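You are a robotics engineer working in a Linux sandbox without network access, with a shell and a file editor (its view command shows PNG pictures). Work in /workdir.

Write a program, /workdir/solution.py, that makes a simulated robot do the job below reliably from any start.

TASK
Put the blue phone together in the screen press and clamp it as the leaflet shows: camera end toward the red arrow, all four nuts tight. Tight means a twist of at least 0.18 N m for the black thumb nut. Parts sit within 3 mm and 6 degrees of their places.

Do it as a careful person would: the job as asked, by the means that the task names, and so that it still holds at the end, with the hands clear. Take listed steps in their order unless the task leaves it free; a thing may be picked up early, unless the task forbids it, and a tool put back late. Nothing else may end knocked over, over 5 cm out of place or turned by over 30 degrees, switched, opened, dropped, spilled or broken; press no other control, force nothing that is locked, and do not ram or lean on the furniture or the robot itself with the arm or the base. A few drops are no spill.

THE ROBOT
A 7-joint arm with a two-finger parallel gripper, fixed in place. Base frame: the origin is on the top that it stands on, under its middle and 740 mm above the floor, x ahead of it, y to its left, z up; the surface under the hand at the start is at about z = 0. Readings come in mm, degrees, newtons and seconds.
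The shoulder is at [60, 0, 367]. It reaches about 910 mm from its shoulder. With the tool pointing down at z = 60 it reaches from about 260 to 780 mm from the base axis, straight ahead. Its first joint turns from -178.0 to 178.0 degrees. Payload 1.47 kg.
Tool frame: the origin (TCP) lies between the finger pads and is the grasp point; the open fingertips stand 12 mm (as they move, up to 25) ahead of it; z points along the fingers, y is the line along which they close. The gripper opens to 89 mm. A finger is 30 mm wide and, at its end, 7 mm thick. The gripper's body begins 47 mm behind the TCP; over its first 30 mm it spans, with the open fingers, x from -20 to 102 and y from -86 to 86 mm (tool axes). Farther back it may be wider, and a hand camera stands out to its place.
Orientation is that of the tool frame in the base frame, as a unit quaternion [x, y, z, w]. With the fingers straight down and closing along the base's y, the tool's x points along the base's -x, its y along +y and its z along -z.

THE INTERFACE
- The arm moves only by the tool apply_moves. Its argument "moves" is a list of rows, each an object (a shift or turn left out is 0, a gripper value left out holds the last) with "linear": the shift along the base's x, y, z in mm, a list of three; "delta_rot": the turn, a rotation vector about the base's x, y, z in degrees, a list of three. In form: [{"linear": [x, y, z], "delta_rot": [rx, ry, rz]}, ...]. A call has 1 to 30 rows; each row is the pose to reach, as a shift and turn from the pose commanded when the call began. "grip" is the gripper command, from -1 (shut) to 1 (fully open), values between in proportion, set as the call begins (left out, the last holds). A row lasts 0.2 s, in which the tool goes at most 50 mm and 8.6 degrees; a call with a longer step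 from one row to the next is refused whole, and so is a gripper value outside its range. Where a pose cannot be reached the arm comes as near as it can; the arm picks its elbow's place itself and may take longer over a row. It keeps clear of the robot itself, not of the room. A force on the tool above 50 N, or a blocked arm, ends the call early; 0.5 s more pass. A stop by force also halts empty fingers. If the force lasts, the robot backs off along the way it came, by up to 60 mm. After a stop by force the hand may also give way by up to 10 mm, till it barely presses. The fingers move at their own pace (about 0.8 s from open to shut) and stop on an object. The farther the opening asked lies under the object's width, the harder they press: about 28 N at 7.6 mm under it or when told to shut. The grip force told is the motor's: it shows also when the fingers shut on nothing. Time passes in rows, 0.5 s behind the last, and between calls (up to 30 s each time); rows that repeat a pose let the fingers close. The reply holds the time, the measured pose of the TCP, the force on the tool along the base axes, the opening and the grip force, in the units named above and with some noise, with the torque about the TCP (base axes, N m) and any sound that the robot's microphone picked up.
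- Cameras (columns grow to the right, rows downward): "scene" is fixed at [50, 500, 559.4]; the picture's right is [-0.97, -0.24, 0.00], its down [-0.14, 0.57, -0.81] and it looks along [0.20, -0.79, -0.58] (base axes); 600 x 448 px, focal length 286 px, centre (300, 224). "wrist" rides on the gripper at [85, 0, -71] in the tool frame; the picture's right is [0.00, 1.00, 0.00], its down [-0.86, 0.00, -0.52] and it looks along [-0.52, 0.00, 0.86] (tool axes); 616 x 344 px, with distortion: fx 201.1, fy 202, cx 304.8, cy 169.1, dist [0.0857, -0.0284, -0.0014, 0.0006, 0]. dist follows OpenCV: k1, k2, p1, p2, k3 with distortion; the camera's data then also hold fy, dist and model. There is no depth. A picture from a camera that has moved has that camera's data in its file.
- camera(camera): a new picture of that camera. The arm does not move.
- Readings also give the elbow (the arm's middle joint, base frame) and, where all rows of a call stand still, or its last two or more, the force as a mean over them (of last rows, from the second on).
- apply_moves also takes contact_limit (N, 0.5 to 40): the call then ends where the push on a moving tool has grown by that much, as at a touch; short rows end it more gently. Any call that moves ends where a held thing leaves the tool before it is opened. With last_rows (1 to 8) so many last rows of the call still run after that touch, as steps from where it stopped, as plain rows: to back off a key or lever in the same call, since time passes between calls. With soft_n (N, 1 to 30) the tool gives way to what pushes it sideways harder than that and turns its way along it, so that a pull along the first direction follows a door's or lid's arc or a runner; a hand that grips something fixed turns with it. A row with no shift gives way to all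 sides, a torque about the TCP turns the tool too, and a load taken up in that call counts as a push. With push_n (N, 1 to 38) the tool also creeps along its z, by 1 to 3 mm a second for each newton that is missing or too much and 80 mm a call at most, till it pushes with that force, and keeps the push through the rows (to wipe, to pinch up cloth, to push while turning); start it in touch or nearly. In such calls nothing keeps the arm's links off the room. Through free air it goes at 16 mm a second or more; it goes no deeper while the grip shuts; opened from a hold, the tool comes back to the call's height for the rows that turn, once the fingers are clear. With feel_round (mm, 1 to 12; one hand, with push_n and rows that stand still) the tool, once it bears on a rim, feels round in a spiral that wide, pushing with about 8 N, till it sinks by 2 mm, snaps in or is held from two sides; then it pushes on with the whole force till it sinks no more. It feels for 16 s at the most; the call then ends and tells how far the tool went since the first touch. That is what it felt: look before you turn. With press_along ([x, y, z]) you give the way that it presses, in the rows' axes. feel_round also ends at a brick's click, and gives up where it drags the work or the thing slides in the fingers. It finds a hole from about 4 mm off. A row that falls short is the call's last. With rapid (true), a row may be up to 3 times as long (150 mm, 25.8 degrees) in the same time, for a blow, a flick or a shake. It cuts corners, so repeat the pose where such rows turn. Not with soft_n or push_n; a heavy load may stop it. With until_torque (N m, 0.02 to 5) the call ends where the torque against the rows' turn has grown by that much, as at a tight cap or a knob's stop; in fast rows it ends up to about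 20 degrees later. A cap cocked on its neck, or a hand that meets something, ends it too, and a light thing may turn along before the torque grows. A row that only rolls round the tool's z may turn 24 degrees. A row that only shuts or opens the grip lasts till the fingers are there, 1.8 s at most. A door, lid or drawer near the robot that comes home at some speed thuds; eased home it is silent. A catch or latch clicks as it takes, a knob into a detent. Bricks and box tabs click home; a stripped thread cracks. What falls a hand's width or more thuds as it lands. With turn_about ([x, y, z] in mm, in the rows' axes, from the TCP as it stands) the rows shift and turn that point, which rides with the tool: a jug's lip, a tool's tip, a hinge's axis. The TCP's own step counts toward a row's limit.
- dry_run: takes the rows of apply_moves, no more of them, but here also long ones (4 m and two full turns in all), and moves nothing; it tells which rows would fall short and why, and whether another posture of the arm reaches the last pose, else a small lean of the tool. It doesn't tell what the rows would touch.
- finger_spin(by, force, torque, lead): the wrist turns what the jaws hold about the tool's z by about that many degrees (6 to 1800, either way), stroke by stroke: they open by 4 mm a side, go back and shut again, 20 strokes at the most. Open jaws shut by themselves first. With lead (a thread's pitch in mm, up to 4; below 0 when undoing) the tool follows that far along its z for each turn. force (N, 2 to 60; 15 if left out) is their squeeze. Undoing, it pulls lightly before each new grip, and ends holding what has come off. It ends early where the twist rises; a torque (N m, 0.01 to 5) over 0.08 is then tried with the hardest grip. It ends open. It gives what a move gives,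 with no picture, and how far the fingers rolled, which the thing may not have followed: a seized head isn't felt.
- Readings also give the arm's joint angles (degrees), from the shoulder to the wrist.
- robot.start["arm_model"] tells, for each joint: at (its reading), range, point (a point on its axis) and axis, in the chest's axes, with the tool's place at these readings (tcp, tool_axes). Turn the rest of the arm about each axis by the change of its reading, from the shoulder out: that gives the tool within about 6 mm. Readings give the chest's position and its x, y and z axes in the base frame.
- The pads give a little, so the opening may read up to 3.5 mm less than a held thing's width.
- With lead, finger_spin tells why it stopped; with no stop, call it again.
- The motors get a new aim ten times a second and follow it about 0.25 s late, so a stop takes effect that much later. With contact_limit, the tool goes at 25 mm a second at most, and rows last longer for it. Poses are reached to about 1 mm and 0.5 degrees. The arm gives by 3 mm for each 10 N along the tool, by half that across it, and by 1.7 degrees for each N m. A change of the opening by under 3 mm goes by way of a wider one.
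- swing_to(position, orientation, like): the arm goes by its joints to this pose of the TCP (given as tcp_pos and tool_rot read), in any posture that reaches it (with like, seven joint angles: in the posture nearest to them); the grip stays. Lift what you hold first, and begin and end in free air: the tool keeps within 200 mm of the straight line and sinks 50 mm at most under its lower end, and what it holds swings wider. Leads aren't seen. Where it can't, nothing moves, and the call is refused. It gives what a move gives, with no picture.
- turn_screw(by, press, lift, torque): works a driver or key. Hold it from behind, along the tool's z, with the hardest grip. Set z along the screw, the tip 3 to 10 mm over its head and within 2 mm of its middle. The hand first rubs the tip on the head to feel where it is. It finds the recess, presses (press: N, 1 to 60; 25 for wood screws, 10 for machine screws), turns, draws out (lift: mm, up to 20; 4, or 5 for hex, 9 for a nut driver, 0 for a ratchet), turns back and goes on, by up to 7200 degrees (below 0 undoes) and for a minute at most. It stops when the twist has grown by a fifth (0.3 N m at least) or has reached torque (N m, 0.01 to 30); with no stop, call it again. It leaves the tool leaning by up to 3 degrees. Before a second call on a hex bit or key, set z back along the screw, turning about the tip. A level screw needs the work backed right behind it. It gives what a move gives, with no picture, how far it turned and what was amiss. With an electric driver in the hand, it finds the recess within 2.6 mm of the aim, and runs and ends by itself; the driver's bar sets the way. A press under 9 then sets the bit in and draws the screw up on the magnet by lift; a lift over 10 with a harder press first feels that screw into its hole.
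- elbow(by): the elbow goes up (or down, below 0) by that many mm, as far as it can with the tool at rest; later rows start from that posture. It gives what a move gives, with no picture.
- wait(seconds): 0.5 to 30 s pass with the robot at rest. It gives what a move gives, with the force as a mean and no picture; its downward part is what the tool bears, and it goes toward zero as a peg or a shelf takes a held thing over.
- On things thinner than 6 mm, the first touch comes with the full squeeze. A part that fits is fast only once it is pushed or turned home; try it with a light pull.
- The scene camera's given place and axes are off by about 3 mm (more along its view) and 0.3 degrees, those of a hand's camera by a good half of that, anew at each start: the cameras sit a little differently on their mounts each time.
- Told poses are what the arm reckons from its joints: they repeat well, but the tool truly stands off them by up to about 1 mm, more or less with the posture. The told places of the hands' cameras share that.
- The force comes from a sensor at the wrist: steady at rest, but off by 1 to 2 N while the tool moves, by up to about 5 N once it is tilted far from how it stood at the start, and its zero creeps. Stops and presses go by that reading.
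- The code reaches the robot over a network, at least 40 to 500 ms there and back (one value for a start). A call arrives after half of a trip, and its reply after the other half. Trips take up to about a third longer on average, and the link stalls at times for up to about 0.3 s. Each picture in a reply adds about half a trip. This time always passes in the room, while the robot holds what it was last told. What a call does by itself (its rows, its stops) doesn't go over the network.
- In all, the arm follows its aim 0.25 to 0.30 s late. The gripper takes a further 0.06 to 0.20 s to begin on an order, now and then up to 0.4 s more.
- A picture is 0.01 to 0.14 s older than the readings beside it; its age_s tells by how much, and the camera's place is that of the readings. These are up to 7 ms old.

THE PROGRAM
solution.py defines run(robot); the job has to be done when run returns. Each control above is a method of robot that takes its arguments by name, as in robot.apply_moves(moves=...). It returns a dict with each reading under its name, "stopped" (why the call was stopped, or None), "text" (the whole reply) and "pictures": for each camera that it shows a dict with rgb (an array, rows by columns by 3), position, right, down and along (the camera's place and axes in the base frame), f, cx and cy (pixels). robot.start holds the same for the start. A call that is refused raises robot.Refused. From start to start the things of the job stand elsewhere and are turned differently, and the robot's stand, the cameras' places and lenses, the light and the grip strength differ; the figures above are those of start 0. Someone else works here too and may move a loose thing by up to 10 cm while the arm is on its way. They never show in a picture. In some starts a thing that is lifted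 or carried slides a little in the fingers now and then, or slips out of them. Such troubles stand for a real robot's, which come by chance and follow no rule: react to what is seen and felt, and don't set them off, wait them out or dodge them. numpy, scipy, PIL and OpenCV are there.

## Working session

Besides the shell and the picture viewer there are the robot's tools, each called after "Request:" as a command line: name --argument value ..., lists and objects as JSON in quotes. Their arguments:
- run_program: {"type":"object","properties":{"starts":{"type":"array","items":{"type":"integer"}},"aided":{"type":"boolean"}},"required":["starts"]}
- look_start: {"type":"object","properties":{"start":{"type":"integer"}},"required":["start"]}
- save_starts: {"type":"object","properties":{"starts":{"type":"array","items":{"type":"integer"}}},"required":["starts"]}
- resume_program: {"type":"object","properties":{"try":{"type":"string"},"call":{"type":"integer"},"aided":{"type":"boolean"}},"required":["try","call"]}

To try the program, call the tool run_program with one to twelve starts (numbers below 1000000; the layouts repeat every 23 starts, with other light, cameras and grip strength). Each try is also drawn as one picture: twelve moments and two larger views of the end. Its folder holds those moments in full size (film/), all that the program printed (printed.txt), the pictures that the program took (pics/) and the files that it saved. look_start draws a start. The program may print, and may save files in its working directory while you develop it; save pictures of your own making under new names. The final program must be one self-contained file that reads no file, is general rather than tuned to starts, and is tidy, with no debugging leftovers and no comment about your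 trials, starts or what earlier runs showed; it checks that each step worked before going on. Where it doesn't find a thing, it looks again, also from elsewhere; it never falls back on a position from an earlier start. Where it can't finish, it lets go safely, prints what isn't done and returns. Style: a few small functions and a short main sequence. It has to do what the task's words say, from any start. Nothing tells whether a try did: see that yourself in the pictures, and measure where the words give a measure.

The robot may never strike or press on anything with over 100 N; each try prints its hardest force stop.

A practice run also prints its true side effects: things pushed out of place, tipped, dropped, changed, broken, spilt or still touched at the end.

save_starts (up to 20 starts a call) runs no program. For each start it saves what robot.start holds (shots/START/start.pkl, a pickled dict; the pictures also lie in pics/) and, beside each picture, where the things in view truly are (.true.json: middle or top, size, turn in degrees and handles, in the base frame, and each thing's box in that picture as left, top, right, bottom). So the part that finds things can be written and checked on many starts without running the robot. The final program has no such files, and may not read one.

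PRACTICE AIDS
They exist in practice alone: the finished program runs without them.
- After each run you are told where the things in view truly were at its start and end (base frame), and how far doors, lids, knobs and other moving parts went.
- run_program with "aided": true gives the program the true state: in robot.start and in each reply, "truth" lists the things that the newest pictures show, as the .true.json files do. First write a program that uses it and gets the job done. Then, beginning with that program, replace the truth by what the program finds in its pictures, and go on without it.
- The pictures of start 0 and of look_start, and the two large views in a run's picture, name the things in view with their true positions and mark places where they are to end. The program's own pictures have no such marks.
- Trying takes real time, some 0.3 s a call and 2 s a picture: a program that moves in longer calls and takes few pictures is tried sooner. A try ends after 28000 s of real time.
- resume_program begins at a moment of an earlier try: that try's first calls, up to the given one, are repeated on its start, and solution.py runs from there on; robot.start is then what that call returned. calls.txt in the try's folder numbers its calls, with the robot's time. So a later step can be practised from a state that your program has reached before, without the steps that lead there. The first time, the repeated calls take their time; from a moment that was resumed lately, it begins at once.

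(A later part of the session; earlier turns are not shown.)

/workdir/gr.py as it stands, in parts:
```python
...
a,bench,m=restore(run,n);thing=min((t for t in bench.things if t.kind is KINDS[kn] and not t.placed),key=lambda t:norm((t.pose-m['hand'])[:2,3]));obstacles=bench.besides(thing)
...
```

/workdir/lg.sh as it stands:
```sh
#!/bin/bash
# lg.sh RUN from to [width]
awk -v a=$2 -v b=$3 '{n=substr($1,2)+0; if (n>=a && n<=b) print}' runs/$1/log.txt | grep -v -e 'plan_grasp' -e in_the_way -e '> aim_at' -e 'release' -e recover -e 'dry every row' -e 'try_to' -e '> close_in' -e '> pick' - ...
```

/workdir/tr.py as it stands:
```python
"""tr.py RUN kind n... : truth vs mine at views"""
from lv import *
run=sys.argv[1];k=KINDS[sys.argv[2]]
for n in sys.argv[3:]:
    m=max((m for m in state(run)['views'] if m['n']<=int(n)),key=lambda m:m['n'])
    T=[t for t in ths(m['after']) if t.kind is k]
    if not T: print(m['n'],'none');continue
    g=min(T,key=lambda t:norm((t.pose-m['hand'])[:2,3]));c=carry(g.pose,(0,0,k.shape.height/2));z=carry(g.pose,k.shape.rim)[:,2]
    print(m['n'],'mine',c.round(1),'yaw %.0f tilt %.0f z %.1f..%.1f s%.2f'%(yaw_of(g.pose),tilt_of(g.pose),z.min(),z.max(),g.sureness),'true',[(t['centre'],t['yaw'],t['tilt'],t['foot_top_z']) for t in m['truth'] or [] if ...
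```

Request:
run_program --starts '[93,94,96,97,99,100,102,104]' --aided true

```text
start 93: the program ran to its end; ended at 2693 s after 807 calls; force stops 0; side effects: none; picture: runs/024_start93/film.png
truly, at the start (base frame, mm): cream corner block middle [269.0, -227.0, 11.0], turned 143.0 degrees; cream corner block middle [215.0, -218.0, 11.0], turned 5.0 degrees; cream corner block middle [480.0, -147.0, 11.0], turned -124.0 degrees; cream corner block middle [409.0, -176.0, 11.0], turned 133.0 degrees; red press pad middle [45.0, -247.0, 4.0], turned 65.0 degrees; red press pad middle [283.0, -124.0, 4.0], turned 15.0 degrees; blue phone body middle [5.0, -459.0, 4.0], turned 118.0 degrees; small main board middle [309.0, -633.0, 11.0], turned -107.0 degrees; slim black battery middle [351.0, -557.0, 8.0], turned -91.0 degrees; white touch screen middle [113.0, -675.0, 7.0], turned -4.0 degrees; clear press plate middle [335.0, -410.0, 16.0], turned -90.0 degrees; yellow buffer middle [142.0, -177.0, 5.0], turned -117.0 degrees; yellow buffer middle [324.0, -220.0, 5.0], turned -152.0 degrees; yellow buffer middle [99.0, -364.0, 5.0], turned -67.0 degrees; black thumb nut middle [119.0, -480.0, 7.0], turned -169.0 degrees; black thumb nut middle [448.0, -707.0, 7.0], turned 81.0 degrees
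truly, at the end (base frame, mm): cream corner block middle [218.0, -346.0, 23.0], turned 0.0 degrees; cream corner block middle [162.0, -346.0, 23.0], turned 90.0 degrees; cream corner block middle [218.0, -464.0, 23.0], turned -90.0 degrees; cream corner block middle [162.0, -464.0, 23.0], turned 180.0 degrees; red press pad middle [189.0, -406.0, 34.0], turned -90.0 degrees; clear press plate middle [190.0, -404.0, 54.0], turned -90.0 degrees; black thumb nut middle [150.0, -319.0, 62.0], turned 77.0 degrees; black thumb nut middle [230.0, -319.0, 62.0], turned -7.0 degrees; black thumb nut middle [230.0, -491.0, 62.0], turned -164.0 degrees; black thumb nut middle [150.0, -491.0, 62.0], turned 135.0 degrees; press leaflet middle [511.0, -439.0, 133.0], turned -91.0 degrees; black dust cap middle [230.0, -49.0, 14.0], turned -90.0 degrees; black dust cap middle [230.0, -5.0, 14.0], turned -90.0 degrees; white cell spacer middle [150.0, 15.0, 6.0], turned -88.0 degrees; orange hood middle [311.0, 31.0, 32.0], turned -89.0 degrees; blue button cap middle [230.0, 37.0, 14.0], turned -90.0 degrees
[226] the press pad has moved
[398] the press pad is not where it seemed to be
[723] the fingers missed the thumb nut
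The phone is assembled and clamped.
calls 807 pics 148 cpu 334 wall 3346

start 94: the program ran to its end; ended at 1089 s after 471 calls; force stops 0; side effects: none; picture: runs/024_start94/film.png
truly, at the start (base frame, mm): cream corner block middle [356.0, -102.0, 11.0], turned 59.0 degrees; cream corner block middle [384.0, -240.0, 11.0], turned 83.0 degrees; cream corner block middle [418.0, -61.0, 11.0], turned 108.0 degrees; cream corner block middle [482.0, -129.0, 11.0], turned -129.0 degrees; red press pad middle [225.0, -246.0, 4.0], turned -5.0 degrees; red press pad middle [236.0, -113.0, 4.0], turned -5.0 degrees; blue phone body middle [231.0, -573.0, 4.0], turned 89.0 degrees; small main board middle [346.0, -661.0, 9.0], turned -89.0 degrees; slim black battery middle [310.0, -573.0, 11.0], turned -75.0 degrees; white touch screen middle [195.0, -655.0, 10.0], turned 1.0 degrees; clear press plate middle [338.0, -414.0, 16.0], turned -88.0 degrees; yellow buffer middle [257.0, -361.0, 5.0], turned -106.0 degrees; yellow buffer middle [339.0, -210.0, 5.0], turned -4.0 degrees; yellow buffer middle [50.0, -311.0, 5.0], turned -8.0 degrees; yellow buffer middle [414.0, -123.0, 5.0], turned 32.0 degrees; black thumb nut middle [42.0, -489.0, 7.0], turned -96.0 degrees
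truly, at the end (base frame, mm): cream corner block middle [217.0, -346.0, 23.0], turned 0.0 degrees; cream corner block middle [162.0, -346.0, 23.0], turned 90.0 degrees; cream corner block middle [217.0, -464.0, 23.0], turned -90.0 degrees; cream corner block middle [162.0, -464.0, 23.0], turned 180.0 degrees; red press pad middle [236.0, -113.0, 4.0], turned -5.0 degrees; blue phone body middle [190.0, -404.0, 24.0], turned -90.0 degrees; small main board middle [190.0, -444.0, 24.0], turned -89.0 degrees; slim black battery middle [190.0, -391.0, 24.0], turned -90.0 degrees; white touch screen middle [6.0, -605.0, 1.0], turned 24.0 degrees; clear press plate middle [338.0, -414.0, 16.0], turned -88.0 degrees; yellow buffer middle [257.0, -361.0, 5.0], turned -106.0 degrees; yellow buffer middle [339.0, -210.0, 5.0], turned -4.0 degrees; yellow buffer middle [50.0, -311.0, 5.0], turned -8.0 degrees; yellow buffer middle [414.0, -123.0, 5.0], turned 32.0 degrees; black thumb nut middle [42.0, -489.0, 7.0], turned -96.0 degrees; black thumb nut middle [504.0, -662.0, 7.0], turned -75.0 degrees
[417] no way to take the touch screen
[420] no way to take the touch screen
[428] no way to take the touch screen
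[432] no way to take the touch screen
[435] no way to take the touch screen
[438] no way to take the touch screen
[441] no way to take the touch screen
[444] no way to take the touch screen
[447] no way to take the touch screen
[450] no way to take the touch screen
[453] no way to take the touch screen
[456] no way to take the touch screen
[459] no way to take the touch screen
[462] no way to take the touch screen
[465] no way to take the touch screen
[468] no way to take the touch screen
Stopped: no way to take the touch screen. Not done: fit a touch screen, fit a press pad, fit a press plate, fit a buffer, fit a buffer, fit a buffer, fit a buffer, fit a thumb nut, fit a thumb nut, fit a thumb nut, fit a thumb nut, try a nut for tightness, try a nut for tightness, try a nut for tightness, try a nut for tightness.
calls 471 pics 104 cpu 350 wall 1959

start 96: the program did not end by itself; ended at 230 s after 120 calls; force stops 0; side effects: none; picture: runs/024_start96/film.png
truly, at the start (base frame, mm): cream corner block middle [318.0, 41.0, 11.0], turned -70.0 degrees; cream corner block middle [379.0, 137.0, 11.0], turned 174.0 degrees; cream corner block middle [388.0, 316.0, 11.0], turned -90.0 degrees; cream corner block middle [334.0, 266.0, 11.0], turned 109.0 degrees; red press pad middle [281.0, -168.0, 4.0], turned 86.0 degrees; red press pad middle [191.0, 102.0, 4.0], turned -135.0 degrees; blue phone body middle [511.0, -204.0, 4.0], turned -141.0 degrees; small main board middle [684.0, -161.0, 12.0], turned -45.0 degrees; slim black battery middle [656.0, -87.0, 8.0], turned -64.0 degrees; white touch screen middle [600.0, -268.0, 10.0], turned 45.0 degrees; clear press plate middle [519.0, 20.0, 16.0], turned -39.0 degrees;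 yellow buffer middle [340.0, 168.0, 5.0], turned 144.0 degrees; yellow buffer middle [344.0, 88.0, 5.0], turned -10.0 degrees; yellow buffer middle [253.0, 187.0, 5.0], turned 158.0 degrees; yellow buffer middle [383.0, 67.0, 5.0], turned -7.0 degrees; black thumb nut middle [786.0, -95.0, 7.0], turned -136.0 degrees
truly, at the end (base frame, mm): cream corner block middle [318.0, 41.0, 11.0], turned -70.0 degrees; cream corner block middle [379.0, 137.0, 11.0], turned 174.0 degrees; cream corner block middle [388.0, 316.0, 11.0], turned -90.0 degrees; cream corner block middle [334.0, 266.0, 11.0], turned 109.0 degrees; red press pad middle [281.0, -168.0, 4.0], turned 86.0 degrees; red press pad middle [191.0, 102.0, 4.0], turned -135.0 degrees; blue phone body middle [511.0, -204.0, 4.0], turned -141.0 degrees; small main board middle [684.0, -161.0, 12.0], turned -45.0 degrees; slim black battery middle [656.0, -87.0, 8.0], turned -64.0 degrees; white touch screen middle [600.0, -268.0, 10.0], turned 45.0 degrees; clear press plate middle [519.0, 20.0, 16.0], turned -39.0 degrees; yellow buffer middle [340.0, 168.0, 5.0], turned 144.0 degrees; yellow buffer middle [344.0, 88.0, 5.0], turned -10.0 degrees; yellow buffer middle [253.0, 187.0, 5.0], turned 158.0 degrees; yellow buffer middle [383.0, 67.0, 5.0], turned -7.0 degrees; black thumb nut middle [786.0, -95.0, 7.0], turned -136.0 degrees

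start 97: the program ran to its end; ended at 1514 s after 662 calls; force stops 0; side effects: none; picture: runs/024_start97/film.png
truly, at the start (base frame, mm): cream corner block middle [351.0, 157.0, 11.0], turned -79.0 degrees; cream corner block middle [391.0, -220.0, 11.0], turned -43.0 degrees; cream corner block middle [408.0, 212.0, 11.0], turned 110.0 degrees; cream corner block middle [464.0, 289.0, 11.0], turned -97.0 degrees; red press pad middle [342.0, -89.0, 4.0], turned 67.0 degrees; red press pad middle [400.0, 99.0, 4.0], turned 47.0 degrees; blue phone body middle [477.0, -425.0, 4.0], turned -58.0 degrees; small main board middle [779.0, -222.0, 10.0], turned -37.0 degrees; slim black battery middle [656.0, -199.0, 2.0], turned -59.0 degrees; white touch screen middle [545.0, -391.0, 6.0], turned 28.0 degrees; clear press plate middle [587.0, -40.0, 16.0], turned -48.0 degrees; yellow buffer middle [474.0, 49.0, 5.0], turned -133.0 degrees; yellow buffer middle [230.0, -64.0, 5.0], turned 174.0 degrees; yellow buffer middle [515.0, 101.0, 5.0], turned 71.0 degrees; yellow buffer middle [498.0, 148.0, 5.0], turned 107.0 degrees; black thumb nut middle [747.0, -126.0, 7.0], turned -62.0 degrees
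truly, at the end (base frame, mm): cream corner block middle [469.0, -91.0, 23.0], turned 45.0 degrees; cream corner block middle [514.0, -213.0, 23.0], turned -135.0 degrees; cream corner block middle [431.0, -130.0, 23.0], turned 135.0 degrees; cream corner block middle [553.0, -174.0, 23.0], turned -45.0 degrees; red press pad middle [342.0, -89.0, 4.0], turned 67.0 degrees; blue phone body middle [492.0, -153.0, 24.0], turned -45.0 degrees; small main board middle [406.0, -30.0, 7.0], turned 102.0 degrees; slim black battery middle [482.0, -143.0, 24.0], turned -45.0 degrees; white touch screen middle [380.0, -275.0, 1.0], turned 59.0 degrees; clear press plate middle [587.0, -40.0, 16.0], turned -48.0 degrees; yellow buffer middle [474.0, 49.0, 5.0], turned -133.0 degrees; yellow buffer middle [230.0, -64.0, 5.0], turned 174.0 degrees; yellow buffer middle [515.0, 101.0, 5.0], turned 71.0 degrees; yellow buffer middle [498.0, 148.0, 5.0], turned 107.0 degrees; black thumb nut middle [747.0, -126.0, 7.0], turned -62.0 degrees; black thumb nut middle [853.0, -195.0, 7.0], turned 164.0 degrees
[351] the fingers missed the main board
[355] the main board is not where it seemed to be
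  ~~~~~~~~~~~~~~^^^^^^^^^^^^^^^^^^^^^^^^^^^^^^^^^^^^^^^^^^^^^^^^^^^^^^^^^^^^^^^^^^^^^^^^^^^^^^^
  File "solution.py", line 834, in can_follow
    return self.robot.dry_run(moves=self.rows(poses))["text"].startswith("every row is in reach")
           ~~~~~~~~~~~~~~~~~~^^^^^^^^^^^^^^^^^^^^^^^^
  File "solution.py", line 1762, in f
    if _S['n']-_S.get('fill',_S['n'])>330: raise RuntimeError('dev cap')
                                           ^^^^^^^^^^^^^^^^^^^^^^^^^^^^^
RuntimeError: dev cap

calls 662 pics 141 cpu 269 wall 2136

start 99: the program ran to its end; ended at 2379 s after 882 calls; force stops 1, the hardest at 50 N; side effects: none; picture: runs/024_start99/film.png
truly, at the start (base frame, mm): cream corner block middle [354.0, 164.0, 11.0], turned 130.0 degrees; cream corner block middle [336.0, 115.0, 11.0], turned 130.0 degrees; cream corner block middle [400.0, 145.0, 11.0], turned 40.0 degrees; cream corner block middle [370.0, 313.0, 11.0], turned -67.0 degrees; red press pad middle [266.0, -158.0, 4.0], turned -153.0 degrees; red press pad middle [263.0, 6.0, 4.0], turned 60.0 degrees; blue phone body middle [569.0, -197.0, 4.0], turned -141.0 degrees; small main board middle [714.0, -176.0, 8.0], turned -25.0 degrees; slim black battery middle [630.0, -95.0, 11.0], turned -47.0 degrees; white touch screen middle [599.0, -260.0, 10.0], turned 45.0 degrees; clear press plate middle [527.0, 18.0, 16.0], turned -45.0 degrees; yellow buffer middle [600.0, 55.0, 5.0], turned 119.0 degrees; yellow buffer middle [479.0, -191.0, 5.0], turned 178.0 degrees; yellow buffer middle [253.0, 216.0, 5.0], turned 32.0 degrees; yellow buffer middle [368.0, 45.0, 5.0], turned 39.0 degrees; black thumb nut middle [667.0, -30.0, 7.0], turned -38.0 degrees
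truly, at the end (base frame, mm): cream corner block middle [443.0, -143.0, 23.0], turned -135.0 degrees; cream corner block middle [399.0, -20.0, 23.0], turned 45.0 degrees; cream corner block middle [359.0, -59.0, 23.0], turned 135.0 degrees; cream corner block middle [482.0, -104.0, 23.0], turned -45.0 degrees; red press pad middle [421.0, -82.0, 34.0], turned 135.0 degrees; clear press plate middle [421.0, -81.0, 54.0], turned 135.0 degrees; black thumb nut middle [453.0, -170.0, 62.0], turned -118.0 degrees; black thumb nut middle [510.0, -114.0, 62.0], turned 130.0 degrees; black thumb nut middle [388.0, 8.0, 62.0], turned 32.0 degrees; black thumb nut middle [332.0, -49.0, 62.0], turned -127.0 degrees; black dust cap middle [197.0, 199.0, 14.0], turned -45.0 degrees; press leaflet middle [666.0, 167.0, 133.0], turned -45.0 degrees; black dust cap middle [166.0, 230.0, 14.0], turned -45.0 degrees; white cell spacer middle [95.0, 187.0, 6.0], turned -43.0 degrees
[550] the fingers missed the buffer
[622] the thumb nut slipped out of the fingers
[731] the fingers missed the thumb nut
The phone is assembled and clamped.
calls 882 pics 162 cpu 319 wall 3052

start 100: the program ran to its end; ended at 1273 s after 501 calls; force stops 0; side effects: none; picture: runs/024_start100/film.png
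truly, at the start (base frame, mm): cream corner block middle [311.0, -119.0, 11.0], turned -48.0 degrees; cream corner block middle [391.0, 229.0, 11.0], turned -40.0 degrees; cream corner block middle [397.0, 320.0, 11.0], turned 28.0 degrees; cream corner block middle [425.0, 184.0, 11.0], turned 68.0 degrees; red press pad middle [298.0, 24.0, 4.0], turned 47.0 degrees; red press pad middle [228.0, 68.0, 4.0], turned 41.0 degrees; blue phone body middle [446.0, -304.0, 4.0], turned -61.0 degrees; small main board middle [614.0, -86.0, 12.0], turned -14.0 degrees; slim black battery middle [560.0, -177.0, 2.0], turned -64.0 degrees; white touch screen middle [634.0, -258.0, 9.0], turned 47.0 degrees; clear press plate middle [511.0, 51.0, 16.0], turned -36.0 degrees; yellow buffer middle [354.0, 195.0, 5.0], turned 20.0 degrees; yellow buffer middle [342.0, 259.0, 5.0], turned 28.0 degrees; yellow buffer middle [352.0, 105.0, 5.0], turned 45.0 degrees; black thumb nut middle [683.0, -60.0, 7.0], turned -30.0 degrees; black thumb nut middle [360.0, -170.0, 7.0], turned -146.0 degrees
truly, at the end (base frame, mm): cream corner block middle [443.0, -143.0, 23.0], turned -136.0 degrees; cream corner block middle [482.0, -104.0, 23.0], turned -45.0 degrees; cream corner block middle [399.0, -20.0, 23.0], turned 45.0 degrees; cream corner block middle [360.0, -59.0, 23.0], turned 135.0 degrees; red press pad middle [420.0, -81.0, 16.0], turned -45.0 degrees; red press pad middle [228.0, 68.0, 4.0], turned 41.0 degrees; blue phone body middle [421.0, -82.0, 24.0], turned -45.0 degrees; small main board middle [449.0, -110.0, 24.0], turned -45.0 degrees; slim black battery middle [412.0, -72.0, 24.0], turned -45.0 degrees; white touch screen middle [637.0, -261.0, 8.0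], turned 47.0 degrees; clear press plate middle [511.0, 51.0, 16.0], turned -36.0 degrees; yellow buffer middle [354.0, 195.0, 5.0], turned 20.0 degrees; yellow buffer middle [342.0, 259.0, 5.0], turned 28.0 degrees; yellow buffer middle [352.0, 105.0, 5.0], turned 45.0 degrees; black thumb nut middle [683.0, -60.0, 7.0], turned -30.0 degrees; black thumb nut middle [360.0, -170.0, 7.0], turned -146.0 degrees
[149] the corner block has moved
[204] the corner block is not where it seemed to be
[237] the corner block has slid in the fingers
[372] the main board does not get to its place as it is held
[424] no way to take the touch screen
[451] the fingers missed the touch screen
[456] no way to take the touch screen
[459] no way to take the touch screen
[462] no way to take the touch screen
[465] no way to take the touch screen
[468] no way to take the touch screen
[471] no way to take the touch screen
[474] no way to take the touch screen
[478] no way to take the touch screen
[481] no way to take the touch screen
[484] no way to take the touch screen
[487] no way to take the touch screen
[490] no way to take the touch screen
[494] no way to take the touch screen
[497] no way to take the touch screen
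Stopped: no way to take the touch screen. Not done: fit a touch screen, fit a press pad, fit a press plate, fit a buffer, fit a buffer, fit a buffer, fit a buffer, fit a thumb nut, fit a thumb nut, fit a thumb nut, fit a thumb nut, try a nut for tightness, try a nut for tightness, try a nut for tightness, try a nut for tightness.
calls 501 pics 108 cpu 320 wall 2004

start 102: the program ran to its end; ended at 2236 s after 743 calls; force stops 2, the hardest at 50 N; side effects: none; picture: runs/024_start102/film.png
truly, at the start (base frame, mm): cream corner block middle [386.0, -209.0, 11.0], turned 112.0 degrees; cream corner block middle [206.0, -131.0, 11.0], turned 57.0 degrees; cream corner block middle [370.0, 355.0, 11.0], turned -168.0 degrees; cream corner block middle [363.0, 234.0, 11.0], turned 76.0 degrees; red press pad middle [309.0, 14.0, 4.0], turned 45.0 degrees; red press pad middle [216.0, 113.0, 4.0], turned -119.0 degrees; blue phone body middle [502.0, -239.0, 4.0], turned 43.0 degrees; small main board middle [699.0, -116.0, 4.0], turned -39.0 degrees; slim black battery middle [593.0, -151.0, 2.0], turned -53.0 degrees; white touch screen middle [612.0, -252.0, 10.0], turned 43.0 degrees; clear press plate middle [497.0, 22.0, 16.0], turned -51.0 degrees; yellow buffer middle [545.0, 102.0, 5.0], turned -150.0 degrees; yellow buffer middle [399.0, 141.0, 5.0], turned -26.0 degrees; yellow buffer middle [377.0, 99.0, 5.0], turned -19.0 degrees; yellow buffer middle [325.0, 261.0, 5.0], turned -56.0 degrees; black thumb nut middle [641.0, -37.0, 7.0], turned -102.0 degrees
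truly, at the end (base frame, mm): cream corner block middle [359.0, -59.0, 23.0], turned 135.0 degrees; cream corner block middle [398.0, -20.0, 23.0], turned 45.0 degrees; cream corner block middle [443.0, -143.0, 23.0], turned -135.0 degrees; cream corner block middle [482.0, -104.0, 23.0], turned -44.0 degrees; red press pad middle [421.0, -83.0, 34.0], turned -45.0 degrees; red press pad middle [420.0, -81.0, 16.0], turned 135.0 degrees; blue phone body middle [420.0, -81.0, 24.0], turned -45.0 degrees; clear press plate middle [421.0, -81.0, 54.0], turned 135.0 degrees; black thumb nut middle [510.0, -114.0, 62.0], turned -144.0 degrees; black thumb nut middle [453.0, -170.0, 62.0], turned -37.0 degrees; black thumb nut middle [332.0, -49.0, 62.0], turned 89.0 degrees; black thumb nut middle [388.0, 8.0, 62.0], turned -66.0 degrees; black dust cap middle [197.0, 199.0, 14.0], turned -45.0 degrees; press leaflet middle [664.0, 162.0, 133.0], turned -45.0 degrees; black dust cap middle [166.0, 230.0, 14.0], turned -45.0 degrees; white cell spacer middle [95.0, 187.0, 6.0], turned -43.0 degrees
[169] the corner block is not where it seemed to be
[285] the battery slipped out of the fingers
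The phone is assembled and clamped.
calls 743 pics 146 cpu 294 wall 2833

start 104: the program ran to its end; ended at 2680 s after 828 calls; force stops 0; side effects: none; picture: runs/024_start104/film.png
truly, at the start (base frame, mm): cream corner block middle [452.0, 98.0, 11.0], turned 26.0 degrees; cream corner block middle [444.0, 244.0, 11.0], turned 16.0 degrees; cream corner block middle [362.0, 238.0, 11.0], turned -101.0 degrees; cream corner block middle [501.0, 125.0, 11.0], turned 3.0 degrees; red press pad middle [358.0, 24.0, 4.0], turned 41.0 degrees; red press pad middle [222.0, 36.0, 4.0], turned -127.0 degrees; blue phone body middle [534.0, -289.0, 4.0], turned 99.0 degrees; small main board middle [693.0, -208.0, 9.0], turned -42.0 degrees; slim black battery middle [661.0, -139.0, 11.0], turned -44.0 degrees; white touch screen middle [634.0, -295.0, 10.0], turned 45.0 degrees; clear press plate middle [562.0, -18.0, 16.0], turned -45.0 degrees; yellow buffer middle [367.0, -179.0, 5.0], turned -116.0 degrees; yellow buffer middle [355.0, 151.0, 5.0], turned -126.0 degrees; yellow buffer middle [404.0, 202.0, 5.0], turned -101.0 degrees; yellow buffer middle [346.0, -132.0, 5.0], turned -93.0 degrees; black thumb nut middle [743.0, -267.0, 7.0], turned 172.0 degrees
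truly, at the end (base frame, mm): cream corner block middle [478.0, -178.0, 23.0], turned -135.0 degrees; cream corner block middle [395.0, -95.0, 23.0], turned 135.0 degrees; cream corner block middle [434.0, -56.0, 23.0], turned 45.0 degrees; cream corner block middle [518.0, -139.0, 23.0], turned -45.0 degrees; red press pad middle [456.0, -118.0, 16.0], turned -45.0 degrees; red press pad middle [457.0, -117.0, 34.0], turned 135.0 degrees; blue phone body middle [456.0, -117.0, 24.0], turned -45.0 degrees; white touch screen middle [457.0, -117.0, 29.0], turned -45.0 degrees; clear press plate middle [457.0, -117.0, 54.0], turned -45.0 degrees; black thumb nut middle [489.0, -206.0, 62.0], turned -116.0 degrees; black thumb nut middle [545.0, -149.0, 62.0], turned -49.0 degrees; black thumb nut middle [367.0, -84.0, 62.0], turned 119.0 degrees; black thumb nut middle [424.0, -28.0, 62.0], turned 97.0 degrees; black dust cap middle [233.0, 163.0, 14.0], turned -45.0 degrees; press leaflet middle [699.0, 126.0, 133.0], turned -45.0 degrees; black dust cap middle [202.0, 194.0, 14.0], turned -45.0 degrees
[148] the corner block has moved
[153] the corner block is not where it seemed to be
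[233] the fingers missed the corner block
The phone is assembled and clamped.
calls 828 pics 150 cpu 362 wall 3278
```

```bash
cd /workdir; ls runs/024_start96 runs/023_start4 2>&1 | tr '\n' ' '; echo; cat runs/024_start96/printed.txt | tail; tail -5 runs/024_start96/log.txt | cut -c1-200; tail -4 runs/024_start96/calls.txt | cut -c1-200; grep -c look runs/024_start96/log.txt; free -m; cat /sys/fs/cgroup/memory.max /sys/fs/cgroup/memory.events 2>/dev/null
```

```text
runs/023_start4: log.txt pics printed.txt solution.py  runs/024_start96: calls.txt film film.png log.txt pics printed.txt solution.py 
[115] > inspect   block(388.4,316.6,0.0 y-88.9 t0.0)s0.83 
[117]     apply_moves 28 {} 225.0 [310.9, 281.9, 141.7] F [0.2, 0.0, -0.6] op 88.8 0.1 j57 -37 54 el 658.9 
[118]     apply_moves 5 {'contact_limit': 6} 228.9 [330.7, 289.2, 64.5] F [-0.2, 0.1, -0.4] op 88.8 0.1 j57 -88 95 el 614.0 
[119]     elbow 0 {'by': 200} 229.8 [330.5, 289.0, 64.6] F [-0.3, 0.2, -0.4] op 88.8 0.1 j57 -88 95 el 615.0 
[120]    look (389.7,317.7,153.8 y-63.8 t163.2)
117 225.0 s apply_moves
118 228.9 s apply_moves
119 229.8 s elbow
120 229.8 s camera
38
               total        used        free      shared  buff/cache   available
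Mem:            3984         355        3640          13         216        3629
Swap:              0           0           0
```

```bash
cd /workdir && cat gr.py; grep -n "screen" runs/024_start94/log.txt | grep -v "plan_grasp\|leaflet_shift\|in_the_way" | head -14 | cut -c1-200; ./lg.sh 024_start94 412 428 200 | head -40
```

```text
from lv import *
run,n,kn=sys.argv[1],int(sys.argv[2]),sys.argv[3]
a,bench,m=restore(run,n);thing=min((t for t in bench.things if t.kind is KINDS[kn] and not t.placed),key=lambda t:norm((t.pose-m['hand'])[:2,3]));obstacles=bench.besides(thing)
bench.heights[bench.covered_by(thing)]=0
for width, (local, cost0, square) in grasp_table(thing.kind, False).items():
    hands = thing.pose @ local
    wanted = grip_depth(thing, hands[square], width).max()
    hands[:, 2, 3] -= np.minimum(carry(hands, finger_corners(width))[..., 2].min(1) - (wanted > 3), 0)
    ok=in_reach(hands) & in_reach(hands @ STAND_OFF);hands,cost0,square=hands[ok],cost0[ok],square[ok]
    st=strain(hands);k=np.argsort(cost0+st)[:1500];hands,cost0,square,st=hands[k],cost0[k],square[k],st[k]
    depth = grip_depth(thing, hands, width) / wanted
    crowding, openings = crowding_of(bench, hands, width, obstacles)
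    tot=cost0+st+crowding+8 * ramp(depth, 0.95, 0.35) + 100 * (depth < 0.35)
    print('width',width,'wanted %.1f'%wanted,len(hands),'square',square.sum())
    for k in np.argsort(tot)[:int(os.environ.get('N',3))]: print('   tot %.1f base %.1f strain %.1f depth %.2f crowd %.1f op %d elev %.0f st %.0f'%(tot[k],cost0[k],st[k],depth[k],crowding[k],openings[k],tilt_of(hands[k])-90,stretch(hands[k])),hands[k][:3,3].round(),'yaw %.0f'%yaw_of(hands[k]))
c=((thing.pose[:3,3]-bench.grid[0,0])[:2]/4).astype(int)
ims=[]
for ch in (1.0-bench.bare,bench.heights/67):
    im=cv2.cvtColor(cv2.resize((255-255*ch[c[1]-30:c[1]+30,c[0]-30:c[0]+30]).astype('u1'),None,fx=8,fy=8,interpolation=0),8)
    for t in bench.things:
        for p in carry(t.pose,t.kind.shape.rim): cv2.circle(im,tuple((((p-bench.grid[0,0])[:2]/4-c+30.5)*8).astype(int).tolist()),1,(0,160,0))
    ims.append(im[::-1])
ims.append(cv2.resize(show(run,m,1.4),(860,480)))
cv2.imwrite('tmp/a.png',np.hstack(ims))
455:[269] > inspect   screen(195.3,-655.5,7.1 y1.1 t1.7)s0.90 
458:[272] < inspect [ screen(195.1,-655.3,8.3 y1.4 t0.3)s0.93] screen(195.1,-655.3,8.3 y1.4 t0.3)s0.93 cpu 4.8
459:[272] > close_in   screen(195.1,-655.3,8.3 y1.4 t0.3)s0.93 None [] 
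468:[277] < close_in {hand=(184.9,-655.6,29.6 y-178.7 t175.8) width=57 opening=69 direct=False cost=5.40} screen(195.3,-655.3,8.5 y1.3 t0.3)s0.93 cpu 1.3
469:[277] > pick   screen(195.3,-655.3,8.5 y1.3 t0.3)s0.93 {hand=(184.9,-655.6,29.6 y-178.7 t175.8) width=57 opening=69 direct=False cost=5.40} 
473:[280] < pick None screen(195.5,-655.2,22.4 y1.5 t0.2)s0.93 cpu 0.0
735:[413] > fill   {kind=touch screen place=(0.0,0.0,28.0 y0.0 t0.0) holder=press} 
738:[413] > inspect   screen(5.6,-605.3,2.2 y23.7 t0.1)s0.93 
742:[417] < inspect [ screen(5.9,-605.6,-0.2 y23.6 t0.0)s0.90] screen(5.9,-605.6,-0.2 y23.6 t0.0)s0.90 cpu 4.1
749:[417] > close_in   screen(5.9,-605.6,-0.2 y23.6 t0.0)s0.90 {kind=touch screen place=(0.0,0.0,28.0 y0.0 t0.0) holder=press} [] 
752:[417] ! close_in Setback('no way to take the touch screen')
755:[417] > inspect   screen(5.9,-605.6,-0.2 y23.6 t0.0)s0.90 
758:[420] < inspect [ screen(5.5,-605.7,-0.3 y23.6 t0.0)s0.91] screen(5.5,-605.7,-0.3 y23.6 t0.0)s0.91 cpu 3.8
765:[420] > close_in   screen(5.5,-605.7,-0.3 y23.6 t0.0)s0.91 {kind=touch screen place=(0.0,0.0,28.0 y0.0 t0.0) holder=press} [] 
[412] mv 15 {'cl': 2.5} 808.7 [190.3,-444.5,51.0] F [0.4,-0.3,0.1] op 0.0 14.9 j57 -18 -59 row 14: touch
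[413] mv 2 {} 809.9 [189.4,-443.3,64.6] F [0.5,0.0,-0.4] op 0.0 15.6 j57 -17 -61 
[413] < press_home True
[415] mv 13 {} 813.9 [-48.6,-570.5,120.9] F [0.2,-0.2,-0.7] op 0.0 16.2 j57 5 -74 
[417] look (7.5,-607.7,209.7 y-125.3 t162.0)
[417] < inspect [ screen(5.9,-605.6,-0.2 y23.6 t0.0)s0.90] screen(5.9,-605.6,-0.2 y23.6 t0.0)s0.90
[417] ! close_in Setback('no way to take the touch screen')
[419] mv 4 {} 832.5 [-48.8,-571.8,117.6] F [0.4,-0.2,-0.5] op 88.8 0.0 j57 5 -78 
[420] look (7.0,-605.5,207.4 y-122.6 t163.1)
[420] < inspect [ screen(5.5,-605.7,-0.3 y23.6 t0.0)s0.91] screen(5.5,-605.7,-0.3 y23.6 t0.0)s0.91
[420] ! close_in Setback('no way to take the touch screen')
[422] mv 4 {} 847.6 [-46.9,-567.9,117.7] F [0.4,-0.2,-0.7] op 88.8 0.1 j57 5 -75 
[423] look (9.0,-603.3,206.8 y-125.1 t162.4)
[423] < inspect [ screen(5.7,-605.6,-0.1 y23.6 t0.0)s0.89] screen(5.7,-605.6,-0.1 y23.6 t0.0)s0.89
[424] mv 3 {'grip': 0.55} 859.0 [-47.0,-568.1,117.7] F [0.2,-0.3,-0.4] op 68.7 0.1 j57 5 -75 
[426] mv 13 {} 862.9 [4.9,-605.2,71.8] F [0.3,-0.2,0.0] op 68.7 0.0 j57 -18 -108 
[427] mv 1 {'cl': 6} 864.3 [5.4,-605.2,56.4] F [0.5,0.0,-0.1] op 68.7 0.1 j57 -18 -108 
[428] look (82.5,-569.4,127.7 y-66.0 t149.0)
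[428] ! close_in Setback('no way to take the touch screen')
```

```bash
cd /workdir && ./lg.sh 024_start100 415 459 200 | head -70
```

```text
[415] mv 23 {} 959.0 [448.8,-110.1,79.8] F [0.1,0.1,-0.4] op 0.0 21.3 j57 -55 -21 
[416] mv 1 {'cl': 6} 960.7 [448.1,-109.4,64.2] F [-0.2,-0.2,-0.7] op 0.0 21.3 j57 -58 -19 
[417] elbow 0 {'by': 200} 962.4 [448.6,-109.9,64.9] F [0.2,0.3,-0.4] op 0.0 21.2 j57 -34 -36 
[418] mv 15 {'cl': 2.5} 966.4 [448.9,-110.3,50.9] F [0.2,-0.1,-0.1] op 0.0 21.7 j57 -37 -33 row 14: touch
[419] mv 2 {} 967.9 [448.5,-108.7,64.8] F [0.0,-0.1,-0.7] op 0.0 21.5 j57 -35 -35 
[419] < press_home True
[421] mv 10 {} 975.9 [573.7,-280.2,122.1] F [0.0,0.1,-0.6] op 0.0 20.3 j57 -17 -44 
[422] elbow 0 {'by': 200} 977.4 [573.6,-280.4,122.1] F [0.1,0.1,-0.5] op 0.0 20.6 j57 -8 -50 
[424] look (633.6,-254.5,210.7 y-67.9 t161.8)
[424] < inspect [ screen(633.5,-257.1,6.5 y47.1 t14.7)s0.94] screen(633.5,-257.2,6.5 y47.1 t14.7)s0.94
[424] ! close_in Setback('no way to take the touch screen')
[426] mv 4 {} 998.8 [575.0,-278.9,123.0] F [0.3,-0.1,-0.2] op 88.8 0.1 j57 -6 -50 
[427] look (633.6,-256.8,213.4 y-68.9 t163.4)
[427] < inspect [ screen(633.7,-257.2,6.9 y47.1 t14.5)s0.94] screen(633.7,-257.2,6.9 y47.1 t14.5)s0.94
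[428] mv 3 {'grip': 0.55} 1008.3 [575.0,-278.8,122.8] F [0.3,0.1,-0.3] op 68.8 0.0 j57 -6 -50 
[430] mv 13 {} 1013.0 [649.9,-201.8,70.8] F [0.3,0.1,-0.4] op 68.8 0.1 j57 -51 -36 
[431] mv 2 {'cl': 6} 1015.3 [676.0,-211.1,57.9] F [0.4,0.0,-0.5] op 68.8 0.1 j57 -54 -40 
[432] look (747.4,-133.9,90.2 y-42.9 t125.2)
[433] mv 3 {'grip': 0.55} 1021.6 [675.9,-211.1,57.9] F [0.3,0.0,-0.2] op 68.8 0.0 j57 -54 -40 
[435] mv 5 {} 1024.3 [636.6,-217.1,71.0] F [0.4,-0.2,-0.5] op 68.8 0.0 j57 -55 -36 
[436] mv 2 {'cl': 6} 1026.6 [661.7,-226.4,57.4] F [0.2,0.2,-0.6] op 68.8 0.0 j57 -55 -40 
[437] look (733.0,-149.4,90.5 y-42.8 t125.6)
[438] mv 3 {'grip': 0.55} 1030.4 [661.7,-226.4,57.7] F [0.4,0.1,-0.8] op 68.8 0.2 j57 -55 -40 
[440] mv 5 {} 1033.2 [647.9,-203.8,70.3] F [0.3,0.3,-0.2] op 68.8 0.0 j57 -56 -34 
[441] mv 2 {'cl': 6} 1035.5 [673.3,-212.8,57.9] F [0.4,0.1,-0.3] op 68.8 0.0 j57 -56 -39 
[442] look (744.6,-135.3,90.0 y-42.9 t125.0)
[443] mv 3 {'grip': 0.55} 1040.1 [673.3,-212.6,58.0] F [0.4,0.2,-0.3] op 68.8 0.1 j57 -56 -39 
[445] mv 5 {} 1043.0 [634.0,-218.6,70.8] F [0.3,0.1,-0.3] op 68.8 0.0 j57 -56 -34 
[446] mv 2 {'cl': 6} 1045.4 [659.5,-227.6,57.9] F [0.6,0.3,-0.5] op 68.8 0.1 j57 -56 -38 
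[447] look (730.3,-150.1,90.7 y-42.7 t125.5)
[447] < close_in {hand=(650.8,-238.0,25.6 y47.1 t156.7) width=57 opening=69 direct=False cost=19.68} screen(631.6,-259.1,6.8 y47.1 t14.0)s0.94
[448] mv 12 {'cl': 4} 1052.0 [650.4,-236.9,26.6] F [0.1,0.4,0.4] op 69.2 0.3 j57 -58 -38 row 12: touch
[449] mv 3 {'grip': 0.06} 1054.2 [652.1,-236.8,29.6] F [0.1,1.1,4.0] op 48.8 5.0 j57 -58 -37 
[450] mv 3 {'grip': 0.55} 1056.7 [652.4,-237.0,29.4] F [0.4,0.0,-0.4] op 68.8 0.0 j57 -58 -37 
[451] mv 2 {} 1058.3 [660.0,-227.9,57.2] F [0.3,-0.3,-0.8] op 68.8 0.1 j57 -57 -38 
[451] ! pick Setback('the fingers missed the touch screen')
[453] mv 10 {} 1063.7 [590.1,-305.6,124.6] F [-0.1,-0.1,-0.4] op 68.8 0.1 j57 -43 -60 
[454] elbow 0 {'by': 200} 1065.8 [590.9,-306.1,125.3] F [0.1,0.4,-0.6] op 68.8 0.0 j57 12 -92 
[456] look (632.2,-256.1,213.4 y-39.9 t162.0)
[456] < inspect [ screen(636.7,-260.7,5.4 y46.9 t14.1)s0.93] screen(636.7,-260.7,5.4 y46.9 t14.1)s0.93
[456] ! close_in Setback('no way to take the touch screen')
[458] mv 4 {} 1081.1 [599.6,-309.3,122.4] F [0.1,-0.1,-0.3] op 88.8 0.1 j57 12 -92 
[459] look (639.1,-258.9,211.9 y-39.9 t162.5)
[459] < inspect [ screen(636.9,-260.7,5.3 y46.9 t13.7)s0.94] screen(636.9,-260.7,5.3 y46.9 t13.7)s0.94
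[459] ! close_in Setback('no way to take the touch screen')
```

```bash
cd /workdir && python3 gr.py 024_start94 417 screen; cp tmp/a.png tmp/b.png; N=6 python3 gr.py 024_start100 424 screen; python3 -c "
import cv2,numpy as np
cv2.imwrite('tmp/a.png',np.vstack([cv2.imread('tmp/b.png'),cv2.imread('tmp/a.png')]))"; python3 tr.py 024_start100 screen 424 447 456
```

```text
width 57 wanted 2.3 1500 square 70
   tot 108.0 base 0.0 strain 0.0 depth 0.30 crowd 0.0 op 69 elev 90 st 541 [   6. -606.   21.] yaw 24
   tot 108.0 base 0.0 strain 0.0 depth 0.30 crowd 0.0 op 69 elev 90 st 541 [   6. -606.   21.] yaw -156
   tot 108.2 base 0.2 strain 0.0 depth 0.30 crowd 0.0 op 69 elev 90 st 539 [  10. -604.   21.] yaw 24
width 57 wanted 2.3 1346 square 66
   tot 114.3 base 0.0 strain 0.0 depth 0.00 crowd 6.3 op 69 elev 75 st 624 [ 637. -261.   29.] yaw 47
   tot 114.3 base 0.0 strain 0.0 depth 0.00 crowd 6.3 op 69 elev 75 st 624 [ 637. -261.   29.] yaw -133
   tot 114.6 base 0.2 strain 0.0 depth 0.00 crowd 6.4 op 69 elev 75 st 625 [ 640. -258.   29.] yaw 47
   tot 114.6 base 0.2 strain 0.0 depth 0.00 crowd 6.4 op 69 elev 75 st 625 [ 640. -258.   29.] yaw -133
   tot 114.7 base 0.4 strain 0.0 depth 0.00 crowd 6.3 op 69 elev 75 st 622 [ 644. -253.   30.] yaw -134
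   tot 114.7 base 0.4 strain 0.0 depth 0.00 crowd 6.3 op 69 elev 75 st 622 [ 644. -253.   30.] yaw 46
424 mine [ 633.7 -257.4    7.6] yaw 47 tilt 15 z -0.9..16.2 s0.94 true [([634.0, -258.0, 9.0], 47.0, 15, [0.0, 18.0])]
447 mine [ 631.8 -259.3    7.9] yaw 47 tilt 14 z -0.7..16.6 s0.94 true [([634.0, -258.0, 9.0], 47.0, 15, [0.0, 18.0])]
456 mine [ 636.9 -260.9    6.6] yaw 47 tilt 14 z -1.7..14.9 s0.93 true [([637.0, -261.0, 8.0], 47.0, 14, [0.0, 16.0])]
```

View /workdir/tmp/a.png

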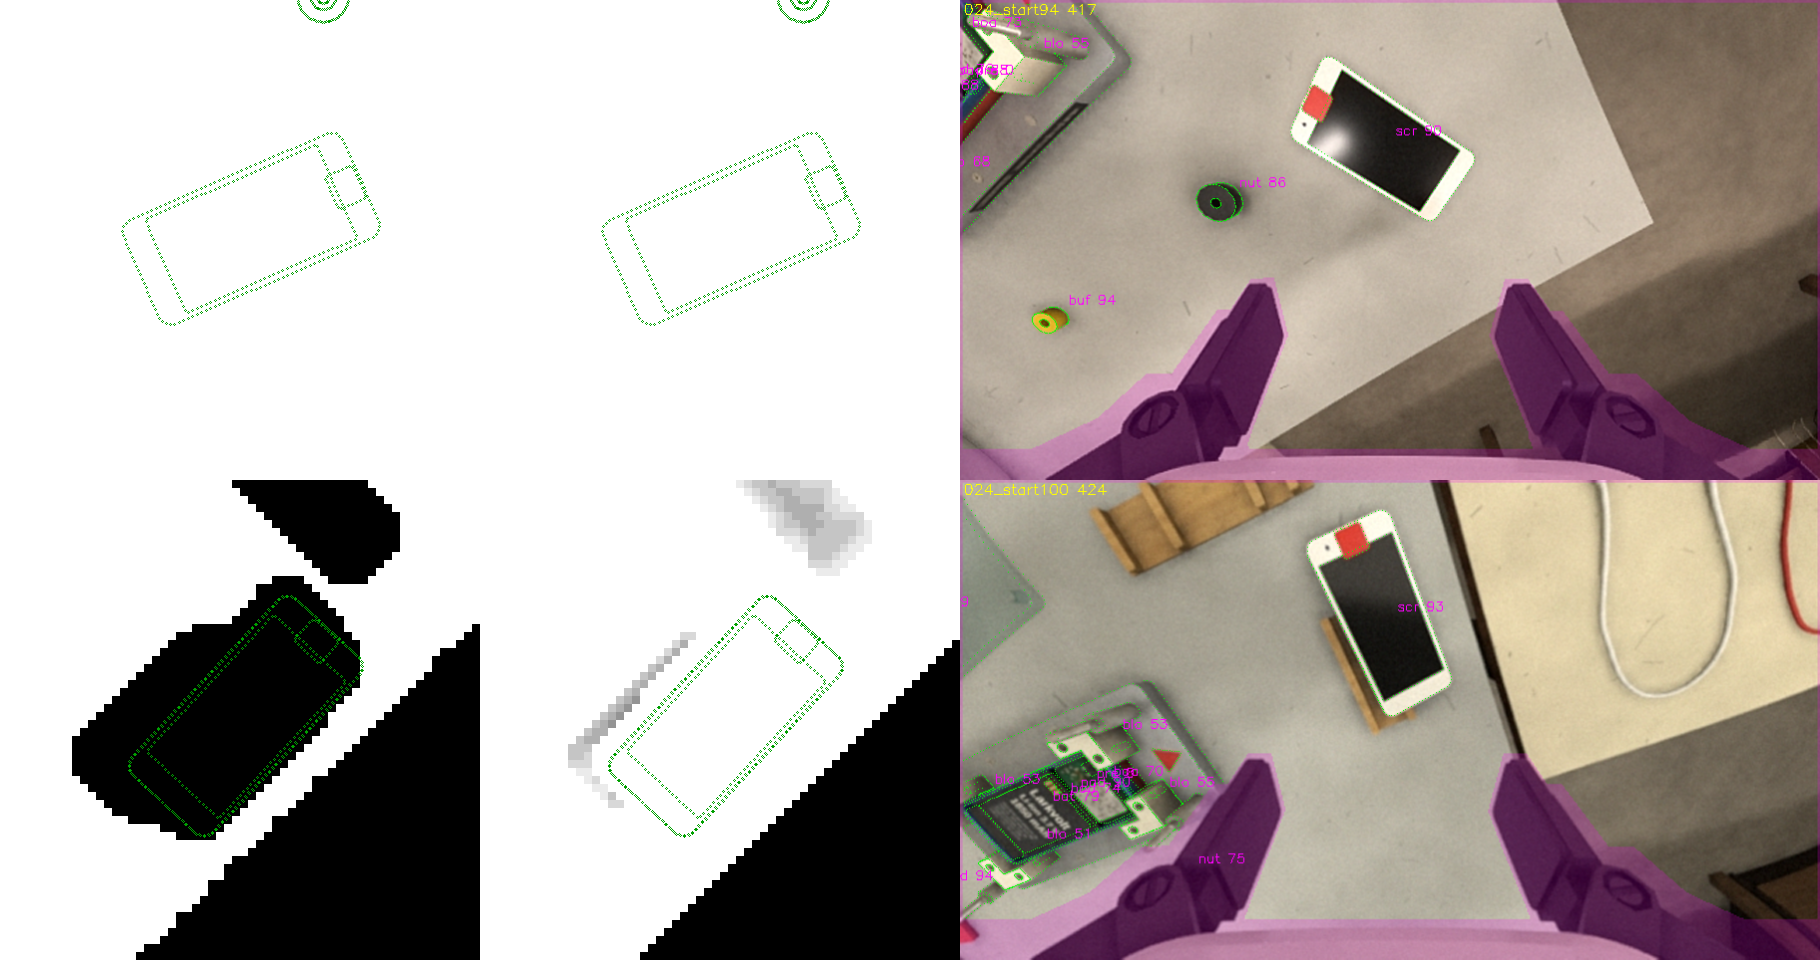

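```bash
cd /workdir && ./lg.sh 024_start97 331 385 170 | grep -v "elbow" | head -70; python3 tr.py 024_start97 board 340 346 355 360
```

```text
[331] mv 2 {} 834.8 [481.7,-143.3,64.8] F [0.6,-0.2,0.1] op 0.0 19.8 j57 -24 -46 
[331] < press_home True
[333] mv 12 {} 840.0 [736.3,-268.2,86.5] F [0.5,-0.2,-0.1] op 0.0 19.7 j57 -13 -71 
[335] look (779.8,-217.3,171.5 y-40.9 t161.5)
[335] < inspect [ board(778.0,-223.4,4.3 y-36.5 t13.2)s0.77] board(778.0,-223.4,4.3 y-36.5 t13.2)s0.77
[335] > leaflet_shift board(778.0,-223.4,4.3 y-36.5 t13.2)s0.77 prop(719.8,76.3,131.3 y-44.2 t60.1)s0.00 
[335] < leaflet_shift -0.00 board(778.0,-223.4,4.3 y-36.5 t13.2)s0.77 prop(719.8,76.3,131.3 y-44.2 t60.1)s0.00
[336] mv 3 {'grip': -0.15} 854.0 [736.2,-268.3,86.4] F [0.6,0.0,0.0] op 38.1 0.0 j57 -13 -71 
[338] mv 19 {} 860.1 [768.4,-207.6,83.5] F [0.6,-0.3,-0.3] op 38.1 0.0 j57 -14 33 
[339] mv 1 {'cl': 6} 861.9 [768.5,-207.9,67.7] F [0.5,0.0,0.1] op 38.1 0.0 j57 -14 33 
[340] look (829.9,-227.7,154.6 y-126.7 t160.5)
[340] < close_in {hand=(772.3,-217.3,38.2 y-31.4 t154.6) width=26 opening=38 direct=False cost=10.58} board(777.9,-222.9,6.6 y-37.4 t16.7)s0.77
[341] mv 11 {'cl': 4} 868.1 [772.0,-217.3,38.0] F [0.5,-0.1,0.1] op 38.1 0.1 j57 -16 36 
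[342] mv 8 {'cl': 2} 870.8 [772.6,-217.2,37.1] F [0.8,0.0,0.8] op 38.1 0.0 j57 -16 36 row 7: touch
[343] mv 2 {} 872.4 [771.9,-217.0,38.4] F [0.7,0.2,-0.2] op 38.1 0.1 j57 -16 36 
[344] mv 2 {} 874.1 [771.9,-217.0,38.3] F [0.8,0.3,-0.1] op 38.1 0.0 j57 -16 36 
[345] mv 2 {} 875.8 [771.8,-217.0,38.4] F [0.5,0.2,-0.2] op 38.1 0.0 j57 -16 36 
[346] mv 2 {} 877.5 [771.6,-217.0,38.2] F [0.4,-0.1,-0.2] op 38.1 0.0 j57 -16 36 
[347] mv 2 {} 879.1 [771.5,-217.1,38.4] F [0.7,0.0,-0.6] op 38.1 0.0 j57 -16 36 
[348] mv 2 {} 880.8 [771.6,-217.1,38.5] F [0.4,0.1,-0.6] op 38.1 0.0 j57 -16 36 
[349] mv 3 {'grip': -0.64} 882.9 [771.8,-217.1,37.6] F [0.5,-0.2,0.3] op 15.9 0.1 j57 -16 36 row 3: the held thing left the tool; the commanded pose is now the measured o
[350] mv 3 {'grip': -0.15} 885.1 [771.9,-217.2,37.9] F [0.4,-0.4,0.6] op 38.1 0.1 j57 -16 36 
[351] mv 2 {} 886.7 [768.1,-202.4,69.2] F [0.4,0.2,-0.4] op 38.1 0.1 j57 -16 37 
[351] ! pick Setback('the fingers missed the main board')
[353] mv 10 {} 891.3 [714.5,-208.9,84.4] F [0.3,0.2,-0.4] op 38.1 0.0 j57 -10 4 
[355] look (775.4,-225.9,172.4 y-105.6 t164.1)
[355] ! inspect Setback('the main board is not where it seemed to be')
[355] > search main board 
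[355] > search_near main board [ 491.1 -148.3 0. ] 
[357] mv 12 {} 909.6 [470.1,-37.8,163.2] F [0.7,0.0,0.1] op 88.8 0.1 j57 -4 6 
[358] look (534.4,-46.1,249.9 y-98.0 t162.9)
[360] mv 12 {} 915.8 [351.8,-107.8,164.9] F [0.7,0.0,-0.4] op 88.8 0.1 j57 -14 52 
[361] look (391.9,-161.6,249.9 y-145.9 t161.4)
[363] mv 9 {} 920.7 [506.0,-211.3,163.3] F [0.5,0.1,-0.5] op 88.8 0.1 j57 -8 6 
[364] look (565.1,-239.1,249.6 y-115.6 t162.7)
[366] mv 13 {} 927.0 [402.0,64.2,111.8] F [0.8,0.0,-0.2] op 88.8 0.1 j57 -19 13 
[367] look (466.6,75.7,197.9 y-79.4 t162.4)
[369] mv 12 {} 932.5 [319.6,39.0,118.6] F [0.9,0.2,-0.6] op 88.8 0.0 j57 -16 67 
[370] look (383.5,-1.5,196.1 y-129.2 t155.1)
[372] mv 11 {} 938.0 [415.5,-42.5,112.1] F [0.0,0.3,-0.4] op 88.8 0.1 j57 -25 19 
[373] look (481.7,-49.4,197.4 y-96.8 t161.8)
[373] > find_attitude main board [434.1 10.7 32. ] [ ] [press(491.4,-152.2,0.0 y-45.1 t0.0)s0.00 stand(0.0,0.0,0.0 y0.0 t0.0)s0.00 leaflets(772.2,129.6,0.0 y-44.9 t0.0)s0
[373] < find_attitude board(423.1,6.5,32.1 y97.9 t15.0)s0.09
[373] < search_near None
[373] > search_near main board [ 693.8 -156.5 0. ] 
[375] mv 10 {} 952.5 [644.0,-38.6,162.7] F [0.8,0.6,-0.3] op 88.8 0.0 j57 -16 13 
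[376] look (708.4,-44.5,249.5 y-95.5 t163.0)
[378] mv 9 {} 958.4 [532.3,-178.6,163.3] F [0.8,0.0,-0.8] op 88.8 0.1 j57 -12 14 
[379] look (590.5,-206.9,250.1 y-115.8 t163.0)
[381] mv 9 {} 964.4 [721.1,-209.0,163.1] F [0.6,0.1,-0.5] op 88.8 0.1 j57 -12 8 
[382] look (782.8,-231.1,249.2 y-108.9 t162.4)
[384] mv 10 {} 971.1 [526.0,-66.5,156.0] F [0.9,0.1,-0.1] op 88.8 0.1 j57 -15 15 
[385] look (589.7,-77.9,242.8 y-101.5 t163.0)
340 mine [ 778.4 -222.4    9. ] yaw -37 tilt 17 z -0.9..17.3 s0.77 true [([779.0, -222.0, 10.0], -37.0, 17, [0.0, 20.0])]
340 mine [ 778.4 -222.4    9. ] yaw -37 tilt 17 z -0.9..17.3 s0.77 true [([779.0, -222.0, 10.0], -37.0, 17, [0.0, 20.0])]
355 none
358 none
```

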